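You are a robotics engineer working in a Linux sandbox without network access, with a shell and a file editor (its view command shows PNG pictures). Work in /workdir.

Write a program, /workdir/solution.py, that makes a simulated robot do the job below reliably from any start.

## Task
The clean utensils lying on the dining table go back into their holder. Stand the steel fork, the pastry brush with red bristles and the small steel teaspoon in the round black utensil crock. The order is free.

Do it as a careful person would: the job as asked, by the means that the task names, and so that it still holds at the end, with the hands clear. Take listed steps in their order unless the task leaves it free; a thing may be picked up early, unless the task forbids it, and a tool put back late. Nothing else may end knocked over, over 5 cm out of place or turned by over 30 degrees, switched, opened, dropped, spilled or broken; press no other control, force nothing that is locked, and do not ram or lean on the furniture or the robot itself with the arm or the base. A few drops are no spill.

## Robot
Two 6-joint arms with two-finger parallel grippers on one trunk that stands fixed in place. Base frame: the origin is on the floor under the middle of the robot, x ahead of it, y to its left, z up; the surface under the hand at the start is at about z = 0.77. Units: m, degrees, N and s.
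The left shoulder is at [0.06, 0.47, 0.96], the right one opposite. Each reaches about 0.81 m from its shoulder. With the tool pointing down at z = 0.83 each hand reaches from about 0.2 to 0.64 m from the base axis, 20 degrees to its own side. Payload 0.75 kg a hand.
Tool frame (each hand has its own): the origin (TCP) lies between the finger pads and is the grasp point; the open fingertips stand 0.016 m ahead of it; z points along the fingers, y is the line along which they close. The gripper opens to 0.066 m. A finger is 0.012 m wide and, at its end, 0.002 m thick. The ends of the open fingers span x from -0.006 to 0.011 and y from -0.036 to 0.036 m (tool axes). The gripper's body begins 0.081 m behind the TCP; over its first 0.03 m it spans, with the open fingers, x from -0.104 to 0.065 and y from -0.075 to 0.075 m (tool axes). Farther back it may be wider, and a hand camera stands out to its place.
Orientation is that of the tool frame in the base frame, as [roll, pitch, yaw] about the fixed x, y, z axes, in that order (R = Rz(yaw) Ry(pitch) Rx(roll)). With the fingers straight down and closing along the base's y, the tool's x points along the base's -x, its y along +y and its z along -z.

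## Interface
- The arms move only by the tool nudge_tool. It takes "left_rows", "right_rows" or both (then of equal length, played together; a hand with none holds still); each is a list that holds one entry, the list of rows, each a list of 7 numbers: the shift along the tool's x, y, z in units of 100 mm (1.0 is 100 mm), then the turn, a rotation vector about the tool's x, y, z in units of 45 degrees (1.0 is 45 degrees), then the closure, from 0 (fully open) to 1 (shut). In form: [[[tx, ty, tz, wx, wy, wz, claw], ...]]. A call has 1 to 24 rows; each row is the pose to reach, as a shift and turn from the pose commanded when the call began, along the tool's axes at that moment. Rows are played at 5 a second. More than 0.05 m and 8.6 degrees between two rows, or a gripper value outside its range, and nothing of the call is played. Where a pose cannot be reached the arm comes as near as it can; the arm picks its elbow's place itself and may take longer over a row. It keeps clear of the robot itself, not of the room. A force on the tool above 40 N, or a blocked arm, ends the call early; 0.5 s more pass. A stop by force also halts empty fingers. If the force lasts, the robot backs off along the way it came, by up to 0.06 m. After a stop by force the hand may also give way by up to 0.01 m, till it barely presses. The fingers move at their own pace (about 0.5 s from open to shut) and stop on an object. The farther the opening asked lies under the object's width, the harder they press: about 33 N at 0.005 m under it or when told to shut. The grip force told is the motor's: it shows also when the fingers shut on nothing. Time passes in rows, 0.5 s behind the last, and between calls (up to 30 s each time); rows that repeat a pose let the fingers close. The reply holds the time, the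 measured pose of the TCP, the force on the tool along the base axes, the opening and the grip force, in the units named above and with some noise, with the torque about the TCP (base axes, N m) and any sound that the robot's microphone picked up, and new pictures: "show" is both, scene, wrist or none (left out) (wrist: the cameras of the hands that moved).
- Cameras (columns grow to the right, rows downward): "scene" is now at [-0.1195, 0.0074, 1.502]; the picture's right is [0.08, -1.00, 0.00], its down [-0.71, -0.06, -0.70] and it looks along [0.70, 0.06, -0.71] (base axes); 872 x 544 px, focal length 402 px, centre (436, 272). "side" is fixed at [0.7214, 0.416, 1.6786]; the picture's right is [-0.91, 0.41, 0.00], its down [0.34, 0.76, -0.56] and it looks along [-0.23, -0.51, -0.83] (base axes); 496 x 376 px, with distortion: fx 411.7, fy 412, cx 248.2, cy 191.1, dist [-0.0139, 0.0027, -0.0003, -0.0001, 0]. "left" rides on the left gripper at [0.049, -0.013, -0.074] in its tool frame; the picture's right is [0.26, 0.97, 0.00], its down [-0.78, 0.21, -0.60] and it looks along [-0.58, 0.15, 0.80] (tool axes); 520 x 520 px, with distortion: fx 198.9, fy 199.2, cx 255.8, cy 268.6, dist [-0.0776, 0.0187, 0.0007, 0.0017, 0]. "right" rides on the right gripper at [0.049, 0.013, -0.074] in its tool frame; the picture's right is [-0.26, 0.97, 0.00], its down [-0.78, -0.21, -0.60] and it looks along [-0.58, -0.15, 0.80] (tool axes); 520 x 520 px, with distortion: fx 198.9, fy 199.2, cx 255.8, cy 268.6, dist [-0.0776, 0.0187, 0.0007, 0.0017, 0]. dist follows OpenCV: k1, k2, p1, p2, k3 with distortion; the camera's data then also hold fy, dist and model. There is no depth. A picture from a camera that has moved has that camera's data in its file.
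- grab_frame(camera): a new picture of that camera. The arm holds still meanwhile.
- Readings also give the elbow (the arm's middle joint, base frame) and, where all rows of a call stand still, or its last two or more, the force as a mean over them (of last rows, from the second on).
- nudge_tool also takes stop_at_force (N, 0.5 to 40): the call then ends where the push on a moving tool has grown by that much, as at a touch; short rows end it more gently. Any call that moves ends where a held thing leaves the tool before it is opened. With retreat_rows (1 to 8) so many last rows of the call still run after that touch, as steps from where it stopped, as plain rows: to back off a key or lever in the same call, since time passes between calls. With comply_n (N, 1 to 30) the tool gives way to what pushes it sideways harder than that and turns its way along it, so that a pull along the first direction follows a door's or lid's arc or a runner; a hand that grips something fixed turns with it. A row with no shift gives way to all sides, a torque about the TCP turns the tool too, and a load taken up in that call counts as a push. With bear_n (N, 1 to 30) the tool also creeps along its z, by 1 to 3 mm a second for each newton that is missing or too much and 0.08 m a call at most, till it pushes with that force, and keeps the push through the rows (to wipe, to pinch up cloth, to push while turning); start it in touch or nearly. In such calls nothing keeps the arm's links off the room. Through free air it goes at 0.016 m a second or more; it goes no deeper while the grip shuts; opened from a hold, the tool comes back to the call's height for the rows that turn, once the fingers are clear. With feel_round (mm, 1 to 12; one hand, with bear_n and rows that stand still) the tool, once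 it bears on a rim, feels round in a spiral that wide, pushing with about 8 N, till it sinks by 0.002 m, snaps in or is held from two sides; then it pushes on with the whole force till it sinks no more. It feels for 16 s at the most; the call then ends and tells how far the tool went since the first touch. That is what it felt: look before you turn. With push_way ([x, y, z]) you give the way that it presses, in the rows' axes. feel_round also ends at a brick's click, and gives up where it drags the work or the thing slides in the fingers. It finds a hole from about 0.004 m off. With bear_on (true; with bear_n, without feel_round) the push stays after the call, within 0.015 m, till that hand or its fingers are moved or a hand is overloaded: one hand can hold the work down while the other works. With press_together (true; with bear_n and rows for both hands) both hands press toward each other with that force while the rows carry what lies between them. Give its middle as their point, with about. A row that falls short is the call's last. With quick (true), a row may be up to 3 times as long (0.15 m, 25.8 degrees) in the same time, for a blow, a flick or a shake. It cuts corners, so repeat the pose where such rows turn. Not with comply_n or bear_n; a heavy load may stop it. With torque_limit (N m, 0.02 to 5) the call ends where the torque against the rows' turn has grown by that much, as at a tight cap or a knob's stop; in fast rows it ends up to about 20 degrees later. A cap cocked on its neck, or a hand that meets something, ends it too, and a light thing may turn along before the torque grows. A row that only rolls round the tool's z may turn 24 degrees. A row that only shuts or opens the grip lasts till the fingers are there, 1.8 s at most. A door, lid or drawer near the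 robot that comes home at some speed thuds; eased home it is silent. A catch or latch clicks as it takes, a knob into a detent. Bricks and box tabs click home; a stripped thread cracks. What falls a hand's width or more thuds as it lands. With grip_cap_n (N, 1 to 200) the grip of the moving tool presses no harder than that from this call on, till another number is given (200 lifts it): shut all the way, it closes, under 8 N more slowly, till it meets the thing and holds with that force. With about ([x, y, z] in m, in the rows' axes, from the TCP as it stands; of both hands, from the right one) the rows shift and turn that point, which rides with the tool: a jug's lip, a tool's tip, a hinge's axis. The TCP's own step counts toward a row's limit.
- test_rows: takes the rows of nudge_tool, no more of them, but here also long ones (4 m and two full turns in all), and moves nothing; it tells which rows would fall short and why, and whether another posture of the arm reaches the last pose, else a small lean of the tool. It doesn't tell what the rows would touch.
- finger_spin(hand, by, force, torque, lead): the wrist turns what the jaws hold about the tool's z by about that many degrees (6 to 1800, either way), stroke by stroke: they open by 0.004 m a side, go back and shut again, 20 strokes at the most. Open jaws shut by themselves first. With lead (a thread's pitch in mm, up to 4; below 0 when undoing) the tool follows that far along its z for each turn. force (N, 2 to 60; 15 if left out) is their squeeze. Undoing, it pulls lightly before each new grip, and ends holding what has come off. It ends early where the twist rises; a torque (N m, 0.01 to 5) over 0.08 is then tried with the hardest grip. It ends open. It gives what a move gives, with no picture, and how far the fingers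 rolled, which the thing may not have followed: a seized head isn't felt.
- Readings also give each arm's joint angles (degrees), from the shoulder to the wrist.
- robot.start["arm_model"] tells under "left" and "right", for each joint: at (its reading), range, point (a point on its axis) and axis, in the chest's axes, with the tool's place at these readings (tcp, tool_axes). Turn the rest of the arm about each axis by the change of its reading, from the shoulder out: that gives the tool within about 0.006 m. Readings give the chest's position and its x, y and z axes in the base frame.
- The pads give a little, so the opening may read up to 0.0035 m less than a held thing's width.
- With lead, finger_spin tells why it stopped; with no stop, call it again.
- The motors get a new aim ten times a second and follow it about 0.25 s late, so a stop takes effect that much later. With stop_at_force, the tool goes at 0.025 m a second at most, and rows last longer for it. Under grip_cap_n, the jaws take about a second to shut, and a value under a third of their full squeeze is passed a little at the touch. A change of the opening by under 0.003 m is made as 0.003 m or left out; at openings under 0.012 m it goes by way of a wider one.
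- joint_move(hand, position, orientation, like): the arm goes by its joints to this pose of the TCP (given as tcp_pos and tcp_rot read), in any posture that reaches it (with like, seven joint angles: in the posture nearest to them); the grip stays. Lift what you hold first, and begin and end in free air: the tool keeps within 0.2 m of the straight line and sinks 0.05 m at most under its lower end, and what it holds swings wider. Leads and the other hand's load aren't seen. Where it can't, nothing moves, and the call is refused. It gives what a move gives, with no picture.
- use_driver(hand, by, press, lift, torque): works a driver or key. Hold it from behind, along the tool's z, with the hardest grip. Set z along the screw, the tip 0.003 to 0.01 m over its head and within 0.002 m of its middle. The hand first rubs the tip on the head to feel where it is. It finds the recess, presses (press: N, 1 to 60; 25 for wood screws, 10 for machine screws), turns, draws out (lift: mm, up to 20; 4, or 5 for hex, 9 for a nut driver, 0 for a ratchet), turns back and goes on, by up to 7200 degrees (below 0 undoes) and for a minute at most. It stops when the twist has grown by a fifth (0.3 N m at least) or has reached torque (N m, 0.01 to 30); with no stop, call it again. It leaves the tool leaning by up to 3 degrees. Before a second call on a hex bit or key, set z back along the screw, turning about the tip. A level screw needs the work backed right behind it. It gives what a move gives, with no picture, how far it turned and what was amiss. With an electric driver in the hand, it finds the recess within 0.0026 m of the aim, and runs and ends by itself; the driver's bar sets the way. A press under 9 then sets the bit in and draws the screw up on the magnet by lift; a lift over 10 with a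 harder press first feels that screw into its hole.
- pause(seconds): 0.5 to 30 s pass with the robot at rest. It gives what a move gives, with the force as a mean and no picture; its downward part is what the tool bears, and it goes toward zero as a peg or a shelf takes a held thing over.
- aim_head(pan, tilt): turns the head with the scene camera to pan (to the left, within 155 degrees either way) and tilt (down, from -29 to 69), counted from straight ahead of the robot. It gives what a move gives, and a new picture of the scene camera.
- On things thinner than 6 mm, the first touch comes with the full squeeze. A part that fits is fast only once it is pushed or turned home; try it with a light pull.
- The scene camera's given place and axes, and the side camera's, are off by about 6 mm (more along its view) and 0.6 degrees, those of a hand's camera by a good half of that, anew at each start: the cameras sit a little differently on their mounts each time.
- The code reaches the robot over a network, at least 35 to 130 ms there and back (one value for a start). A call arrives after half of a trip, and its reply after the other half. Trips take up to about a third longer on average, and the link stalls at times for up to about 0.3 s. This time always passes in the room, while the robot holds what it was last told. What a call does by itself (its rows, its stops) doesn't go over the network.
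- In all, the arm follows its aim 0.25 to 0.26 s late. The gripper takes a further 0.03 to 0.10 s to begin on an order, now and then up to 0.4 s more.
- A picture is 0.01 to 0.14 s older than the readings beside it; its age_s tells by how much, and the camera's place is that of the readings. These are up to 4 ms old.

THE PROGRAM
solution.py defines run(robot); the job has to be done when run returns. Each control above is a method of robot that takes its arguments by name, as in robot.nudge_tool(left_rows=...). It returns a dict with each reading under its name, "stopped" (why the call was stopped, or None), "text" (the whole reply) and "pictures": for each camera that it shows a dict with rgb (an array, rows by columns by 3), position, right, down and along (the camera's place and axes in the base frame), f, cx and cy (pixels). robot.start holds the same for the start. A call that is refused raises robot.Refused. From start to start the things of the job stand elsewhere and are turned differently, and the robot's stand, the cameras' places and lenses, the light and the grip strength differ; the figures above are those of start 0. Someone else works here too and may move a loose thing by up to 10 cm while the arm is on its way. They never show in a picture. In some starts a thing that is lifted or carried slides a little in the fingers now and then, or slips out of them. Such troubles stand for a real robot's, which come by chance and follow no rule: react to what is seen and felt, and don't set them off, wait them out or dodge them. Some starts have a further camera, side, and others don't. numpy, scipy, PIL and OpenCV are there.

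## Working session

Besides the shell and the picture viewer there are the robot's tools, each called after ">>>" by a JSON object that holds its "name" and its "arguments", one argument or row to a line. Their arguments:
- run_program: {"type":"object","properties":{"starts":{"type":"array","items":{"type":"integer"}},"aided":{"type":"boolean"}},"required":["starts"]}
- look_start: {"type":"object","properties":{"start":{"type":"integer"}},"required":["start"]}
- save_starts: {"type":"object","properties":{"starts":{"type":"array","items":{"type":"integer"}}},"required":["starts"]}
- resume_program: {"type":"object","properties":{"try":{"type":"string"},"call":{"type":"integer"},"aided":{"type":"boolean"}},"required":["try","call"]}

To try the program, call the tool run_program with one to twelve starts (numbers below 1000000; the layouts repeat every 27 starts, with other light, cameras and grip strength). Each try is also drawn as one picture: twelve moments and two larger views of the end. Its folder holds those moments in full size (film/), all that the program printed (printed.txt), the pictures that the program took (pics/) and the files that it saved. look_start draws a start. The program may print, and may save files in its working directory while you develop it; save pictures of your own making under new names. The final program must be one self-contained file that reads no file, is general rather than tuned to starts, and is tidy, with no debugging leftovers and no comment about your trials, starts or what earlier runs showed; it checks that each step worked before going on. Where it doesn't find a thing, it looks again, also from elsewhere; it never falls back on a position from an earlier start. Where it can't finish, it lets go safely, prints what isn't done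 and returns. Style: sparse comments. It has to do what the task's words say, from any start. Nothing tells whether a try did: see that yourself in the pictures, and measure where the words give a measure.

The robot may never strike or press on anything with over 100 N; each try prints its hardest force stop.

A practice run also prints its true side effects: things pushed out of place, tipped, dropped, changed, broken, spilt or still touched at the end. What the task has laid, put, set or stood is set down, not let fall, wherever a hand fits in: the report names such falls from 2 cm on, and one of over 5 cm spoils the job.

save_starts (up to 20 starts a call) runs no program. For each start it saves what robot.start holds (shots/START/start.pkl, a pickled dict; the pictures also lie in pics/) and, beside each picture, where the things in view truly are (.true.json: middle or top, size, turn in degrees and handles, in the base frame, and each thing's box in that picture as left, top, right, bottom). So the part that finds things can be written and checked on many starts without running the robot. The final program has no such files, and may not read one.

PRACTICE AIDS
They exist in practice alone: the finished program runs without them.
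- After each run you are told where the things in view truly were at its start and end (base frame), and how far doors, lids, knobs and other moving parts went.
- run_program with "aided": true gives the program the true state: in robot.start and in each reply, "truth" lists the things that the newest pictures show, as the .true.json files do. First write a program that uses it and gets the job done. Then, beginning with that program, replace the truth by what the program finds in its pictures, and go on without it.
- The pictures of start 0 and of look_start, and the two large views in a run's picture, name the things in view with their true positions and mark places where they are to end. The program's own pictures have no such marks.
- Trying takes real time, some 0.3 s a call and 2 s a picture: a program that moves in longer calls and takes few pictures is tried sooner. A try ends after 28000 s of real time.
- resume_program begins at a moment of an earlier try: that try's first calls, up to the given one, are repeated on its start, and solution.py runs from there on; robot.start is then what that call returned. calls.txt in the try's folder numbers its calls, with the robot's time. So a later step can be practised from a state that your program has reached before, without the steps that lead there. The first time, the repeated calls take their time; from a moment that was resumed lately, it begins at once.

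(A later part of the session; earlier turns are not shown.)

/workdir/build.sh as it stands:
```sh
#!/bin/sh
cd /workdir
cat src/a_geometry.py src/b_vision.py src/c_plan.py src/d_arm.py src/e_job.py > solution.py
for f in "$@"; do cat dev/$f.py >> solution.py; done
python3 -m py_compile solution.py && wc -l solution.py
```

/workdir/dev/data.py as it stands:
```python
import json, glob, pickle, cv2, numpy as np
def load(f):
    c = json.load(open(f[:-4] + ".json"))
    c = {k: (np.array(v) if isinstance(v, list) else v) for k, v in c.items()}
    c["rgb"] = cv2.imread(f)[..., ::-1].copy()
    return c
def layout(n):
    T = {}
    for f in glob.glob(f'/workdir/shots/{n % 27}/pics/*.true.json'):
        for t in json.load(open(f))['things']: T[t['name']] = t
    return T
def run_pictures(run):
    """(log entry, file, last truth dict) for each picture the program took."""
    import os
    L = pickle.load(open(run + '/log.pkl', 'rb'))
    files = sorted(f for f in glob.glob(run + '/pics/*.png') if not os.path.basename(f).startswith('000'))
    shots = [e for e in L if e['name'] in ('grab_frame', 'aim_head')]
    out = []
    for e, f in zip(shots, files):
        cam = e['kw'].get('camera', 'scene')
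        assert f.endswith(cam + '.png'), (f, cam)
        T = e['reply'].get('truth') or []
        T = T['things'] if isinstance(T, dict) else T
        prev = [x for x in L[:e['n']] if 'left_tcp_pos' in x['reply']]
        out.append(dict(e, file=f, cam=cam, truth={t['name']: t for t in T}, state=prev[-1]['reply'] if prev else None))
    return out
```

```bash
cd /workdir; cat src/d_arm.py src/e_job.py dev/harness.py
```

```text
class Arm:
    """One soft-jointed arm; its aim is led ahead of the wanted path by the joints' sag and friction."""

    def __init__(self, robot, hand):
        self.robot, self.hand = robot, hand
        self.opening, self.way, self.bias = FULL_OPENING, np.zeros(6), np.zeros((3, 6))
        self.read(robot.start)
        self.aim, self.load = self.q, None

    def read(self, reply):
        self.q = np.delete(reply[self.hand + "_joint angles"], 2) * DEG
        self.tcp = np.array(reply[self.hand + "_tcp_pos"])
        self.axes = Rotation.from_euler("xyz", reply[self.hand + "_tcp_rot"], degrees=True).as_matrix()
        self.pose, self.width = pose_of(self.tcp, self.axes), reply[self.hand + "_width"]

    def look(self):
        view = self.robot.grab_frame(camera=self.hand)["pictures"][self.hand]
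        return dict(view, fingers=self.tcp + finger_solids(self.width) @ self.axes.T)

    def lag(self, q):
        lever = np.sin(q[1] + 0.2) + np.sin(q[1] + q[2])
        sag = np.array([0, 0.93 * lever, 0.2, 0, 0.1, 0])
        friction = np.array([0.13, 0.1 + 0.6 * lever, 0.45, 0.12, 0.25, 0.15])
        return (sag - self.way * friction) * DEG + self.bias[self.way.astype(int), np.arange(6)]

    def play(self, aims, **options):
        """Play joint aims as rows; False if the force reading stopped them."""
        (tcp0, R0, _), (tcp, R, _) = forward(self.hand, self.aim), forward(self.hand, np.array(aims))
        closure = np.full(len(aims), 1 - self.opening / FULL_OPENING)
        rows = np.column_stack([(tcp - tcp0) @ R0 / 0.1, Rotation.from_matrix(R0.T @ R).as_rotvec() / (45 * DEG), closure])
        reply = self.robot.nudge_tool(**{self.hand + "_rows": [rows.tolist()]}, **options)
        self.read(reply)
        self.aim = self.q if reply["stopped"] else aims[-1]
        if reply["stopped"] and "force" not in reply["stopped"]:
            raise Trouble(reply["stopped"])
        return not reply["stopped"]

    def sweep(self, aims, pace):
        """Play joint aims so that each call starts and ends gently."""
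        aims = np.array([self.aim, *aims])
        tcp, R, _ = forward(self.hand, aims)
        turned = Rotation.from_matrix(np.swapaxes(R[:-1], 1, 2) @ R[1:]).magnitude()
        turned = np.maximum(turned, np.abs(np.diff(aims, axis=0)).max(1) / 1.5)
        marks = np.append(0, np.cumsum(np.maximum(norm(np.diff(tcp, axis=0)) / 0.045, turned / (8 * DEG)))) / pace
        bounds = np.linspace(0, marks[-1], int(marks[-1] / 14) + 2)
        for a, b in zip(bounds, bounds[1:]):
            ease = (1 - np.cos(np.linspace(0, np.pi, int(1.6 * (b - a)) + 3)[1:])) / 2
            if not self.play(np.column_stack([np.interp(a + (b - a) * ease, marks, joint) for joint in aims.T])):
                return False
        return True

    def follow(self, path, pace=1.0, learn=True):
        """Follow a joint path through free air. Near full reach, friction alone can trip the force limit."""
        for _ in range(4):
            path = path + np.linspace(1, 0, len(path))[:, None] * (self.q - path[0])
            aims, mark, travel = [], self.q, np.zeros(6)
            for q in path[1:]:
                moved = np.abs(q - mark) > 0.12 * DEG
                way = np.where(moved, np.sign(q - mark), self.way)
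                travel = travel * (way == self.way) + moved * np.abs(q - mark)
                self.way, mark = way, np.where(moved, q, mark)
                aims.append(q - self.lag(q))
            if self.sweep(aims, pace):
                break
            path, pace = path[norm(path[:-1] - self.q).argmin():], 0.6 * pace
        else:
            raise Trouble("the arm is held up")
        if learn:
            miss = np.clip(self.q - path[-1], -DEG, DEG) * (travel > 0.3 * DEG)
            self.bias += 0.3 * miss
            self.bias[self.way.astype(int), np.arange(6)] += 0.3 * miss

    def move(self, knots, pace=1.0, learn=True):
        path = glide(self.hand, [self.pose, *knots])
        if not smooth(path):
            raise Trouble("the wrist cannot follow that way")
        self.follow(path, pace, learn)

    def settle(self, goal, tolerance=0.003):
        goal = pose_of(*forward(self.hand, inverse(self.hand, goal))[:2])
        for _ in range(2):
            if norm(self.pose[:2] - goal[:2]) > tolerance or abs(self.pose[2] - goal[2]) > 2 * tolerance:
                self.move([goal], 0.3)

    def grip(self, opening):
        self.opening = opening
        if not (self.play([self.aim] * 3) or self.play([self.aim] * 3)):
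            raise Trouble("the fingers are held up")

    def check_load(self):
        if self.width < 0.003:
            raise Trouble("it has left the fingers")

    def let_go(self, opening):
        self.grip(opening)
        if self.width < opening - 0.006:
            raise Trouble("the fingers do not open")
        self.load = None

    def touch_down(self, goal):
        """Sink until the table stops the fingertips, then take the push off."""
        self.move([goal + 0.003 * UP], 0.2, False)
        for depth in np.arange(0.001, 0.026, 0.004):
            height, aim = self.pose[2], inverse(self.hand, goal - depth * UP)
            if not self.sweep([aim - self.lag(aim)], 0.1) and self.pose[2] < goal[2] + 0.012:
                return
            if height - self.pose[2] < 0.0012 and self.pose[2] > goal[2] - depth + 0.001:
                break
        else:
            raise Trouble("no table under the fingertips")
        self.sweep([inverse(self.hand, self.pose + 0.002 * UP)], 0.3)

    def rest_at(self, pose):
        """A joint move, which also fixes the pose that the robot counts its rows from."""
        q = inverse(self.hand, pose)
        tcp, R, _ = forward(self.hand, q)
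        angles = Rotation.from_matrix(R).as_euler("xyz", degrees=True)
        self.read(self.robot.joint_move(hand=self.hand, position=tcp.tolist(), orientation=angles.tolist(),
                                        like=np.insert(q / DEG, 2, 0).tolist()))
        self.aim, self.way = q, np.zeros(6)
        self.bias -= self.bias[1:].mean(0) / 2


class Job:
    def __init__(self, robot):
        self.robot, self.room, self.crock = robot, None, None
        self.arms = {hand: Arm(robot, hand) for hand in SIDE}
        self.todo, self.tries, self.sought = list(KINDS), dict.fromkeys(KINDS, 0), set()

    def travel(self, arm, goal, pace=1.0):
        hold = arm.load.hold if arm.load else None
        arm.follow(route(self.room, arm.hand, arm.pose, goal, max(arm.opening, arm.width), hold), pace)

    def clear_hands(self):
        """Put back whatever is still held and take both hands out of the way."""
        for arm in self.arms.values():
            if arm.load and arm.width > 0.003:
                self.lay_down(arm, arm.load.pose)
            arm.load = None
            if arm.pose[2] < 0.84:
                arm.grip(max(arm.opening, 0.03))
                arm.move([arm.pose + 0.05 * UP], 0.5)
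            rest = np.array([0.27, -0.45 * SIDE[arm.hand], 1.12, 0, 0, 0])
            if norm(arm.pose[:3] - rest[:3]) > 0.02:
                if self.room:
                    self.travel(arm, rest)
                arm.rest_at(rest)

    def survey(self):
        for pan, tilt in ((0, 47), (-20, 38), (20, 38)):
            view = self.robot.aim_head(pan=pan, tilt=tilt)["pictures"]["scene"]
            self.crock, score = find_crock(view, (0.62, 0), (0.28, 0.56))
            if score > CROCK_SHOWS:
                break
        else:
            raise Trouble("the crock is not to be seen")
        room = self.room = self.room or Room(find_table(view))
        bottle = find_bottle(view, room)
        room.crock, room.bottle = self.crock, room.bottle if bottle is None else bottle
        room.lying = find_utensils(view, room, (0.55, room.outline[:, 1].mean()), 0.5, self.todo)
        self.todo = [name for name in KINDS if name in self.todo or name in room.lying]
        note("survey", room.crock, room.lying, score)

    def search(self, name):
        """Look for a utensil with the hands' cameras: on both sides of the crock, then over the open table."""
        room = self.room
        away = np.arctan2(room.crock[1], room.crock[0])
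        spots = [room.crock + 0.08 * unit(away) + 0.16 * unit(away + side * np.pi / 2) for side in (1, -1)]
        for spot in spots + [np.array([0.55, room.outline[:, 1].mean() + y]) for y in (0.2, -0.2)]:
            arm = self.arms["left" if spot[1] > 0.05 else "right"]
            pose = poses(spot, 1.1, bearing(arm.hand, spot), 20 * DEG)
            arm.opening = FULL_OPENING
            self.travel(arm, pose_of(*forward(arm.hand, inverse(arm.hand, pose - 0.03 * np.r_[unit(pose[3]), 0, 0, 0, 0]))[:2]))
            found = find_utensils(arm.look(), room, spot, 0.25, self.todo)
            note("search", spot, found)
            self.clear_hands()
            if name in found:
                room.lying[name] = found[name]
                return
        self.sought.add(name)

    def sight(self, arm, name, pose):
        """Come over the utensil and find it with the hand's camera."""
        room, expected = self.room, self.room.lying[name].middle
        arm.opening = FULL_OPENING
        self.travel(arm, pose + 0.09 * UP)
        seen = find_utensils(arm.look(), room, expected, 0.07, self.todo).get(name)
        note("sight", seen)
        if seen is None:
            room.misses.append(expected)
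            raise Trouble("it is not where it was seen")
        room.shift(np.clip(seen.middle - expected, -0.02, 0.02))
        room.lying[name] = seen

    def look_closely(self, arm, name, table=TABLE):
        """Refine the utensil's place, if enough of it shows."""
        view, known = arm.look(), self.room.lying[name]
        maps = shades(view)
        fits = [fit_utensil(view, maps, name, [*known.middle + turn(2, known.yaw)[:2, :2] @ shift, known.yaw], table)
                for shift in ((0, 0), (0, 0.005), (0, -0.005), (0.012, 0), (-0.012, 0))]
        best = max(fits, key=lambda fit: fit.score)
        note("closely", best)
        if best.score < GONE:
            raise Trouble("it is no longer there")
        if best.score > SHOWS - 0.05:
            self.room.lying[name] = best

    def rake(self, name, step):
        arm = self.arms[step.hand]

        def goal():
            thing = self.room.lying[name]
            return table_poses(thing.middle + turn(2, thing.yaw)[:2, :2] @ step.spot, *step.pose[3:5])

        self.sight(arm, name, step.pose)
        arm.opening = 0.036
        arm.move([goal() + 0.07 * UP, goal() + 0.025 * UP], 0.4)
        self.look_closely(arm, name)
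        arm.grip(0)
        arm.settle(goal() + 0.018 * UP)
        arm.touch_down(goal())
        start = arm.pose - 0.003 * UP
        arm.move([start, start + [*step.stroke, 0, 0, 0, 0]], 0.2, False)
        arm.move([arm.pose + 0.08 * UP], 0.5, False)

    def refit(self, grasp, angles):
        """The grasp on the utensil as it is now seen that is most like this one."""
        def change(other):
            return np.abs(wrap(other.pose[3:] - grasp.pose[3:])).sum() / (8 * DEG) + norm(other.pose[:2] - grasp.pose[:2]) / 0.03

        options = grasps(self.room, grasp.hand, grasp.hold.name, self.room.lying[grasp.hold.name], angles)
        best = min(options, key=lambda option: option.cost + change(option), default=None)
        if best is None or change(best) > 6 or best.cost > grasp.cost + 6:
            raise Trouble("it cannot be taken as planned")
        note("refit", best)
        return best

    def pick(self, grasp, angles):
        """Take the utensil, aiming with the hand's camera."""
        arm, room, name = self.arms[grasp.hand], self.room, grasp.hold.name
        kind = KINDS[name]
        self.sight(arm, name, grasp.pose)
        grasp = self.refit(grasp, angles)
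        arm.opening = kind.opening
        arm.move([grasp.pose + 0.07 * UP, grasp.pose + 0.03 * UP], 0.4)
        self.look_closely(arm, name)
        grasp = self.refit(grasp, angles)
        goal, inset = grasp.pose, grasp.hold.inset
        for _ in range(3):
            arm.settle(goal + 0.018 * UP)
            arm.touch_down(goal)
            self.look_closely(arm, name, TABLE + min(arm.pose[2] - goal[2], 0.005))
            thing = room.lying[name]
            goal = table_poses(thing.middle + (inset - kind.length / 2) * unit(thing.yaw), goal[3], goal[4])
            ahead, aside = (arm.pose[:2] - goal[:2]) @ turn(2, thing.yaw)[:2, :2]
            note("touch", ahead, aside, arm.pose[2] - goal[2])
            if abs(aside) < 0.007 and -max(0.004, 0.3 * inset) < ahead < max(0.007, 0.3 * inset):
                break
            arm.move([arm.pose + 0.018 * UP], 0.3, False)
        else:
            raise Trouble("the fingers do not come down beside it")
        arm.grip(0)
        if not 0.003 < arm.width < max(kind.widths) + 0.003:
            room.misses.append(room.lying[name].middle)
            raise Trouble("the fingers missed it")
        arm.load = grasp._replace(hold=Hold(name, inset + ahead, np.sign(grasp.hold.angle) * np.pi / 2 - arm.pose[4]))
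        room.misses.clear()
        self.sought.clear()
        arm.move([arm.pose + 0.04 * UP], 0.4, False)
        arm.check_load()
        return arm

    def lay_down(self, arm, goal):
        self.travel(arm, goal + 0.04 * UP, 0.6)
        arm.check_load()
        arm.touch_down(goal)
        arm.let_go(KINDS[arm.load.hold.name].opening)
        arm.move([arm.pose + 0.07 * UP], 0.5)

    def relay(self, step):
        """Lay the utensil where it can be taken by the end of its handle."""
        arm = self.pick(step.grasp, CARRY_ANGLES)
        goal = staging(self.room, arm.load, step.taker, step.angles)[1]
        if goal is None:
            raise Trouble("there is no free place to lay it")
        self.lay_down(arm, goal)

    def crock_moved(self):
        crock, score = find_crock(self.robot.grab_frame(camera="scene")["pictures"]["scene"], self.crock, (0.13, 0.13))
        note("crock", crock, score)
        moved = score > CROCK_SHOWS and norm(crock - self.crock) > 0.012
        if moved:
            self.room.crock = self.crock = crock
        return moved

    def way_in(self, arm, like=None):
        way = release(self.room, arm.hand, arm.load.hold, like)
        if way is None:
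            raise Trouble("there is no way into the crock")
        note("release", way, arm.load.hold)
        return way

    def stand(self, step):
        arm, room = self.pick(step.grasp, step.angles), self.room
        room.crock = self.crock
        name, way, rise = arm.load.hold.name, self.way_in(arm), 0.0

        def level(share):
            return way.top + share * (way.pose - way.top) + rise * UP

        self.travel(arm, way.top, 0.7)
        if self.crock_moved():
            way = self.way_in(arm)
            self.travel(arm, way.top, 0.7)
        try:
            for shares in ([0.6], [0.6, 0.87]):
                arm.move([level(share) for share in shares], 0.4)
                rim = find_rim(arm.look(), room.crock)
                note("rim", rim)
                if rim is not None:
                    room.crock, rise = rim[:2], np.clip(rim[2] - RIM, -0.006, 0.008)
                    way = self.way_in(arm, way.pose)
                elif shares == [0.6] and self.crock_moved():
                    raise Trouble("the crock has been moved")
            arm.settle(level(0.87))
            arm.move([level(1)], 0.15, False)
            arm.check_load()
            debug_look(arm)
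            arm.let_go(arm.width + 0.011)
            self.todo.remove(name)
            room.standing[name] = way
        finally:
            arm.move([level(0 if arm.load else 0.3)], 0.4, False)

    def advance(self, name):
        """Take the next step with this utensil; False if there is none."""
        room = self.room
        if name not in room.lying and name not in self.sought:
            self.search(name)
        if name not in room.lying:
            return False
        room.standing.pop(name, None)
        step = plan(room, name)
        note("plan", step and step._replace(**{"angles": None} if isinstance(step, Plan) else {}))
        if isinstance(step, Shove):
            self.tries[name] += 1
            room.failed.append(step.pose)
            self.rake(name, step)
        elif step:
            try:
                (self.relay if step.taker else self.stand)(step)
            except Trouble:
                room.failed.append(step.grasp.pose)
                raise
        return step is not None

    def step(self):
        """Go on with one of the utensils, putting off those that keep giving trouble."""
        for name in sorted(self.todo, key=lambda name: self.tries[name] // 4):
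            try:
                if self.tries[name] < 12 and self.advance(name):
                    return True
            except (Trouble, self.robot.Refused) as trouble:
                print(f"{name}: {str(trouble).split(';')[0]}")
                self.tries[name] += 1
                return True
        return False


def run(robot):
    job = Job(robot)
    for steps_left in range(36, -3, -1):
        try:
            job.clear_hands()
            job.survey()
            if steps_left <= 0 or not job.step():
                break
        except (Trouble, robot.Refused) as trouble:
            print(str(trouble).split(";")[0])
    for name in job.todo:
        print(f"Not done: the {name} " + ("still lies on the table." if job.room and name in job.room.lying else "is not to be seen."))
    if not job.todo:
        print("The teaspoon, the fork and the pastry brush stand in the crock.")


import pickle, time, traceback
_TRACE = open("trace.txt", "w")
_LOG = []


def trace(*a):
    print(*a, file=_TRACE, flush=True)


def note(what, *a):
    def f(x):
        if isinstance(x, dict): return "{" + " ".join(k[:2] + f(v) for k, v in x.items()) + "}"
        if isinstance(x, Lying): return "(%.3f %.3f y%.0f s%.2f)" % (*x.middle, wrap(x.yaw) / DEG, x.score)
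        if isinstance(x, Hold): return "%s in%.1f b%.0f" % (x.name[:2], x.inset * 1000, x.angle / DEG)
        if isinstance(x, Grasp): return "%s c%.1f %s %s" % (x.hand[0], x.cost, f(x.pose), f(x.hold))
        if isinstance(x, Release): return "c%.1f %s foot%s head%s" % (x.cost, f(x.pose), np.round(x.foot * 1000), np.round(x.head * 1000))
        if isinstance(x, (Plan, Shove)): return " ".join(map(f, x))
        if isinstance(x, np.ndarray) and len(x) == 6: return "[%.4f %.4f %.4f h%.0f t%.0f]" % (*x[:3], *wrap(x[3:5]) / DEG)
        if isinstance(x, np.ndarray): return str(np.round(x, 4))
        if isinstance(x, (float, np.floating)): return "%.4f" % x
        return str(x)
    _LOG[-1].setdefault("data", {})[what] = [_plain(x) for x in a]
    trace("#", what, *map(f, a))


def debug_look(arm):
    arm.look()


def _plain(x):
    if isinstance(x, tuple) and hasattr(x, "_fields"): return {k: _plain(v) for k, v in x._asdict().items()}
    if isinstance(x, dict): return {k: _plain(v) for k, v in x.items()}
    return x


class _Proxy:
    Refused = None

    def __init__(self, robot):
        self._r, self.start, self.Refused, self.n = robot, robot.start, robot.Refused, 0
        self.job = None

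    def __getattr__(self, name):
        def call(**kw):
            t = time.time()
            r = getattr(self._r, name)(**kw)
            self.n += 1
            stack = [f.name for f in traceback.extract_stack()[:-1]]
            where = ">".join(stack[stack.index("run") + 1:]) if "run" in stack else ""
            where = where.replace("run>", "").replace(">sweep>play", "").replace(">_logged_move>follow", "").replace(">play", "").replace("step>", "")
            arms = {h: dict(aim=a.aim, way=a.way.copy(), bias=a.bias.copy(), opening=a.opening) for h, a in _JOB[0].arms.items()}
            for v in r.get("pictures", {}).values():
                v["truth"] = r.get("truth")
            _LOG.append(dict(n=self.n, name=name, where=where, kw=kw, arms=arms, todo=list(_JOB[0].todo), reply={k: v for k, v in r.items() if k != "pictures"}))
            hand = "left" if "left_rows" in kw else "right" if "right_rows" in kw else kw.get("hand")
            if hand:
                R = Rotation.from_euler("xyz", r[hand + "_tcp_rot"], degrees=True).as_matrix()
                p = pose_of(np.array(r[hand + "_tcp_pos"]), R)
                trace(self.n, where, hand[0], "t%.0f" % r["clock"], "rows", len(kw.get(hand + "_rows", [[]])[0]), "[%.4f %.4f %.4f] h%.0f t%.1f l%.1f" % (*p[:3], *p[3:] / DEG),
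                      "F%.0f" % norm(np.array(r[hand + "_wrist_force"])), "w%.4f g%.0f" % (r[hand + "_width"], r[hand + "_grip_force"]),
                      r["stopped"] or "", r.get("sound", ""), "%.1fs" % (time.time() - t))
            else:
                T = r.get("truth") or []
                T = T["things"] if isinstance(T, dict) else T
                trace(self.n, where, name, kw, "; ".join("%s %s y%.0f z%s" % (x["name"][:2], x["centre"], x["yaw"], x["foot_top_z"]) for x in T if x["name"] in _JOB[0].todo[:1] or (x["name"] in KINDS and x["centre"][2] > 0.79)), "%.1fs" % (time.time() - t))
            return r
        return call


_JOB, _run, _init, _move = [], run, Job.__init__, Arm.follow


def _job_init(self, robot):
    _init(self, robot)
    _JOB.append(self)


def _logged_move(self, knots, *a, **k):
    _move(self, knots, *a, **k)
    q = knots[-1]
    e = (self.pose - pose_of(*forward(self.hand, q)[:2]))
    _LOG[-1].update(goal=q, end_aim=self.aim, hand=self.hand)
    trace("      miss mm", np.round(e[:3] * 1000, 1), "deg", np.round(wrap(e[3:]) / DEG, 1))


Job.__init__, Arm.follow = _job_init, _logged_move


def run(robot):
    try:
        _run(_Proxy(robot))
    finally:
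        pickle.dump(_LOG, open("log.pkl", "wb"))
```

```bash
cd /workdir; ./build.sh harness; cat dev/tr.sh dev/hist.py dev/held.py dev/lib.py; python3 -c "
for n in (213,206,216,197,201,204,207,208): print(n, n%27)"
```

```text
1216 solution.py
#!/bin/sh
# usage: tr.sh run from to
awk -v a=$2 -v b=$3 '/^[0-9]/{n=$1} n>=a&&n<=b' /workdir/runs/$1/trace.txt | sed -e 's/grab_frame {.camera.: .\(.\)[a-z]*.}/pic-\1/; s/aim_head {[^}]*}//; s/; the commanded pose.*//; s/ *[0-9.]*s$//; s/(the readings.*//; s/rows /r/; s/^\([0-9]*\) \(stand\|relay\|survey\)>\(pick>\)\?/\1 /' | awk '/^ /{printf " miss%s", substr($0,14); next} {printf "\n%s", $0} END{print ""}' | sed -e 's/deg.*//; s/  */ /g' | cut -c1-210
import pickle,sys,numpy as np,glob
for r in sys.argv[1:]:
    L=pickle.load(open(r+'/log.pkl','rb')); print(r); last={}
    crock=None
    for e in L:
        T=e['reply'].get('truth') or []
        T=T['things'] if isinstance(T,dict) else T
        T={t['name']:t for t in T}
        if 'utensil crock' in T: crock=np.array(T['utensil crock']['centre'][:2])
        for n,t in T.items():
            if n=='utensil crock' or crock is None or 'mustard' in n: continue
            d=np.array(t['centre'][:2])-crock
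            if np.linalg.norm(d)<0.07 and t['centre'][2]<0.92:
                key=tuple(t['centre'])
                if n in last and np.linalg.norm(np.subtract(key,last[n]))<0.003: continue
                last[n]=key
                a=np.arctan2(crock[1]+0.47,crock[0]-0.06); u=np.array([np.cos(a),np.sin(a)])
                h=t['foot_top_z'][1]-t['foot_top_z'][0]
                print('   ',e['n'],e['where'][:22],n[:5],'rad %.3f lat %.3f'%(d@u,d@[-u[1],u[0]]),'z',t['foot_top_z'],'lean %.0f'%np.degrees(np.arccos(min(1,h/t['size'][0]))),'yaw %.0f'%((t['yaw']-np.degrees(a)+180)%360-180), 'tilt',t['tilt'])
"""planned vs true slant / foot at release"""
import sys,pickle
exec(open('/workdir/dev/lib.py').read())
for r in sys.argv[1:]:
    L=pickle.load(open(r+'/log.pkl','rb')); rel=None; crock=None; st=None; est=None; sc=None
    for e in L:
        T=e['reply'].get('truth') or []; T=T['things'] if isinstance(T,dict) else T; T={t['name']:t for t in T}
        if 'utensil crock' in T: crock=np.array(T['utensil crock']['centre'][:2])
        d=e.get('data',{})
        if 'survey' in d: sc=d['survey'][0]
        if 'plan' in d or 'survey' in d: est=(np.array([*sc,RIM]),0)
        if 'rim' in d and d['rim'][0] is not None: est=(d['rim'][0],est[1]+1)
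        if 'release' in d: rel,hold=d['release']
        if 'right_tcp_pos' in e['reply']: st=e['reply']
        if e['where'].endswith('debug_look>look') and rel is not None and e['name']=='grab_frame':
            h=e['kw']['camera']; n=hold['name']
            if n not in T: print(r[-8:],n,'not in truth'); rel=None; continue
            t=T[n]; p=pose_of(np.array(st[h+'_tcp_pos']),Rotation.from_euler('xyz',st[h+'_tcp_rot'],degrees=True).as_matrix())
            K=KINDS[n]; a_=hold['angle']; D=tool_axes(p)@[-np.sin(a_),0,np.cos(a_)]; s=p[4]+a_
            mid=p[:2]+D[:2]*(K.length/2-hold['inset'])
            u=rel['head']-rel['foot']; u/=norm(u); v=np.array([-u[1],u[0]])
            c=est[0][:2] if est[1]>0.3 else sc
            a=mid-c; b=np.array(t['centre'][:2])-crock
            print(r[-8:],n[:2],'b%4.0f slant %4.0f true(sign by b) %4.0f'%(hold['angle']/DEG,s/DEG,np.sign(hold['angle'])*(90-t['tilt'])),'mid plan %.3f true %.3f lat err %.3f'%(a@u,b@u,(b-a)@v),'foot z plan %.3f true %.3f'%(p[2]+D[2]*(K.length-hold['inset']),t['foot_top_z'][0]),'rims %d z%.3f'%(est[1],est[0][2]),'wrist-true',np.round((est[0][:2]-crock)*1000),'scene-true',np.round((sc-crock)*1000))
            rel=None
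import sys; sys.path[:0]=['/workdir','/workdir/dev']
from data import *
from mont import mont
for _f in ('a_geometry','b_vision','c_plan'):
    exec(compile(open(f'/workdir/src/{_f}.py').read(),_f,'exec'))
def scene_files():
    import re
    out=[(int(re.search(r'start(\d+)',f).group(1)),f) for f in sorted(glob.glob('/workdir/runs/010_start*/pics/003_scene.png'))]
    return out+[(n,f'/workdir/shots/{n}/pics/000_scene.png') for n in range(40)]
def draw(im,view,pts,col,closed=True):
    cv2.polylines(im,[np.round(project(view,pts)*8).astype(np.int32)],closed,col,1,cv2.LINE_AA,3)
def ring(c,r,z): return np.column_stack([c+r*unit(np.linspace(0,6.283,40)),np.full(40,z)])
def wrist_view(p):
    v=load(p['file']); h=p['cam']; st=p['state']
    R=Rotation.from_euler('xyz',st[h+'_tcp_rot'],degrees=True).as_matrix(); t=np.array(st[h+'_tcp_pos'])
    v['fingers']=t+finger_solids(st[h+'_width'])@R.T; v['pose']=pose_of(t,R)
    return v
def lying(t): return t['foot_top_z'][1]<0.79 and t['foot_top_z'][0]>0.76
213 24
206 17
216 0
197 8
201 12
204 15
207 18
208 19
```

>>> {"name": "run_program", "arguments": {
  "starts": [213,206,216,197,201,204,207,208],
  "aided": true
}}

```text
start 213: the program ran to its end; ended at 578 s after 264 calls; force stops 40, the hardest at 40 N; side effects: none; picture: runs/016_start213/film.png
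truly, at the start (base frame, m): teaspoon middle [0.533, 0.252, 0.772], turned -152.0 degrees; utensil crock middle [0.712, -0.169, 0.855], turned -20.0 degrees; pastry brush middle [0.488, 0.123, 0.776], turned -4.0 degrees; fork middle [0.649, 0.084, 0.772], turned 73.0 degrees
truly, at the end (base frame, m): teaspoon middle [0.698, -0.203, 0.833], turned 53.0 degrees; utensil crock middle [0.712, -0.169, 0.855], turned -20.0 degrees; pastry brush middle [0.681, -0.14, 0.874], turned -8.0 degrees; fork middle [0.649, 0.084, 0.772], turned 74.0 degrees
teaspoon: it is no longer there
fork: the arm is held up
fork: the arm is held up
pastry brush: stopped in row 8 (right hand): the held thing left the tool
fork: the arm is held up
fork: the arm is held up
fork: the arm is held up
fork: the arm is held up
Not done: the fork still lies on the table.

start 206: the program ran to its end; ended at 577 s after 267 calls; force stops 2, the hardest at 40 N; side effects: none; picture: runs/016_start206/film.png
truly, at the start (base frame, m): teaspoon middle [0.708, 0.308, 0.772], turned 71.0 degrees; utensil crock middle [0.657, -0.135, 0.855], turned 13.0 degrees; pastry brush middle [0.476, 0.15, 0.776], turned 172.0 degrees; fork middle [0.473, 0.013, 0.772], turned 67.0 degrees
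truly, at the end (base frame, m): teaspoon middle [0.764, 0.363, 0.772], turned 74.0 degrees; utensil crock middle [0.657, -0.135, 0.855], turned 13.0 degrees; pastry brush middle [0.629, -0.123, 0.87], turned -7.0 degrees; fork middle [0.701, -0.128, 0.862], turned 177.0 degrees
teaspoon: it is no longer there
teaspoon: no table under the fingertips
Not done: the teaspoon still lies on the table.

start 216: the program ran to its end; ended at 315 s after 142 calls; force stops 0; side effects: none; picture: runs/016_start216/film.png
truly, at the start (base frame, m): teaspoon middle [0.548, 0.199, 0.772], turned 177.0 degrees; utensil crock middle [0.749, -0.179, 0.855], turned 138.0 degrees; pastry brush middle [0.493, 0.031, 0.776], turned 8.0 degrees; fork middle [0.585, -0.17, 0.772], turned -93.0 degrees
truly, at the end (base frame, m): teaspoon middle [0.717, -0.218, 0.837], turned 21.0 degrees; utensil crock middle [0.749, -0.18, 0.855], turned 138.0 degrees; pastry brush middle [0.757, -0.229, 0.875], turned 59.0 degrees; fork middle [0.726, -0.137, 0.859], turned 5.0 degrees
The teaspoon, the fork and the pastry brush stand in the crock.

start 197: the program ran to its end; ended at 230 s after 113 calls; force stops 0; side effects: none; picture: runs/016_start197/film.png
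truly, at the start (base frame, m): teaspoon middle [0.579, 0.228, 0.772], turned -16.0 degrees; utensil crock middle [0.69, -0.077, 0.855], turned -67.0 degrees; pastry brush middle [0.551, 0.075, 0.776], turned -96.0 degrees; fork middle [0.457, -0.088, 0.772], turned 97.0 degrees
truly, at the end (base frame, m): teaspoon middle [0.659, -0.076, 0.832], turned 0.0 degrees; utensil crock middle [0.69, -0.077, 0.855], turned -67.0 degrees; pastry brush middle [0.665, -0.037, 0.876], turned -15.0 degrees; fork middle [0.789, -0.187, 0.781], turned 81.0 degrees
The teaspoon, the fork and the pastry brush stand in the crock.

start 201: the program ran to its end; ended at 358 s after 169 calls; force stops 3, the hardest at 40 N; side effects: none; picture: runs/016_start201/film.png
truly, at the start (base frame, m): teaspoon middle [0.686, 0.251, 0.772], turned 55.0 degrees; utensil crock middle [0.613, -0.056, 0.855], turned 168.0 degrees; pastry brush middle [0.49, 0.214, 0.776], turned -27.0 degrees; fork middle [0.41, 0.118, 0.772], turned -176.0 degrees
truly, at the end (base frame, m): teaspoon middle [0.657, -0.042, 0.837], turned -154.0 degrees; utensil crock middle [0.613, -0.054, 0.855], turned 167.0 degrees; pastry brush middle [0.62, -0.007, 0.875], turned -72.0 degrees; fork middle [0.565, -0.051, 0.862], turned -32.0 degrees
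teaspoon: stopped in row 8 (right hand): the held thing left the tool
teaspoon: stopped in row 12 (right hand): the held thing left the tool
pastry brush: stopped in row 15 (left hand): the held thing left the tool
The teaspoon, the fork and the pastry brush stand in the crock.

start 204: the program ran to its end; ended at 322 s after 153 calls; force stops 0; side effects: none; picture: runs/016_start204/film.png
truly, at the start (base frame, m): teaspoon middle [0.539, 0.095, 0.772], turned 86.0 degrees; utensil crock middle [0.516, -0.356, 0.855], turned 89.0 degrees; pastry brush middle [0.609, -0.041, 0.776], turned 177.0 degrees; fork middle [0.43, -0.151, 0.772], turned -89.0 degrees
truly, at the end (base frame, m): teaspoon middle [0.508, -0.306, 0.838], turned -129.0 degrees; utensil crock middle [0.516, -0.356, 0.855], turned 89.0 degrees; pastry brush middle [0.502, -0.401, 0.876], turned 113.0 degrees; fork middle [0.556, -0.38, 0.863], turned 146.0 degrees
teaspoon: it is no longer there
The teaspoon, the fork and the pastry brush stand in the crock.

start 207: the program ran to its end; ended at 358 s after 162 calls; force stops 1, the hardest at 40 N; side effects: none; picture: runs/016_start207/film.png
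truly, at the start (base frame, m): teaspoon middle [0.637, 0.18, 0.772], turned -58.0 degrees; utensil crock middle [0.572, -0.061, 0.855], turned -23.0 degrees; pastry brush middle [0.46, 0.149, 0.776], turned 16.0 degrees; fork middle [0.53, 0.076, 0.772], turned -180.0 degrees
truly, at the end (base frame, m): teaspoon middle [0.618, -0.039, 0.838], turned 172.0 degrees; utensil crock middle [0.57, -0.058, 0.855], turned -26.0 degrees; pastry brush middle [0.585, -0.059, 0.867], turned 172.0 degrees; fork middle [0.618, -0.073, 0.864], turned -156.0 degrees
teaspoon: it is no longer there
fork: the fingers missed it
The teaspoon, the fork and the pastry brush stand in the crock.

start 208: the program ran to its end; ended at 549 s after 239 calls; force stops 16, the hardest at 40 N; side effects: none; picture: runs/016_start208/film.png
truly, at the start (base frame, m): teaspoon middle [0.67, 0.317, 0.772], turned -2.0 degrees; utensil crock middle [0.57, -0.283, 0.855], turned 141.0 degrees; pastry brush middle [0.569, 0.127, 0.776], turned 168.0 degrees; fork middle [0.459, -0.025, 0.772], turned 121.0 degrees
truly, at the end (base frame, m): teaspoon middle [0.597, -0.245, 0.838], turned -128.0 degrees; utensil crock middle [0.555, -0.269, 0.855], turned 124.0 degrees; pastry brush middle [0.574, -0.225, 0.876], turned -126.0 degrees; fork middle [0.535, -0.313, 0.863], turned 66.0 degrees
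teaspoon: it is no longer there
teaspoon: the arm is held up
teaspoon: the arm is held up
The teaspoon, the fork and the pastry brush stand in the crock.
```

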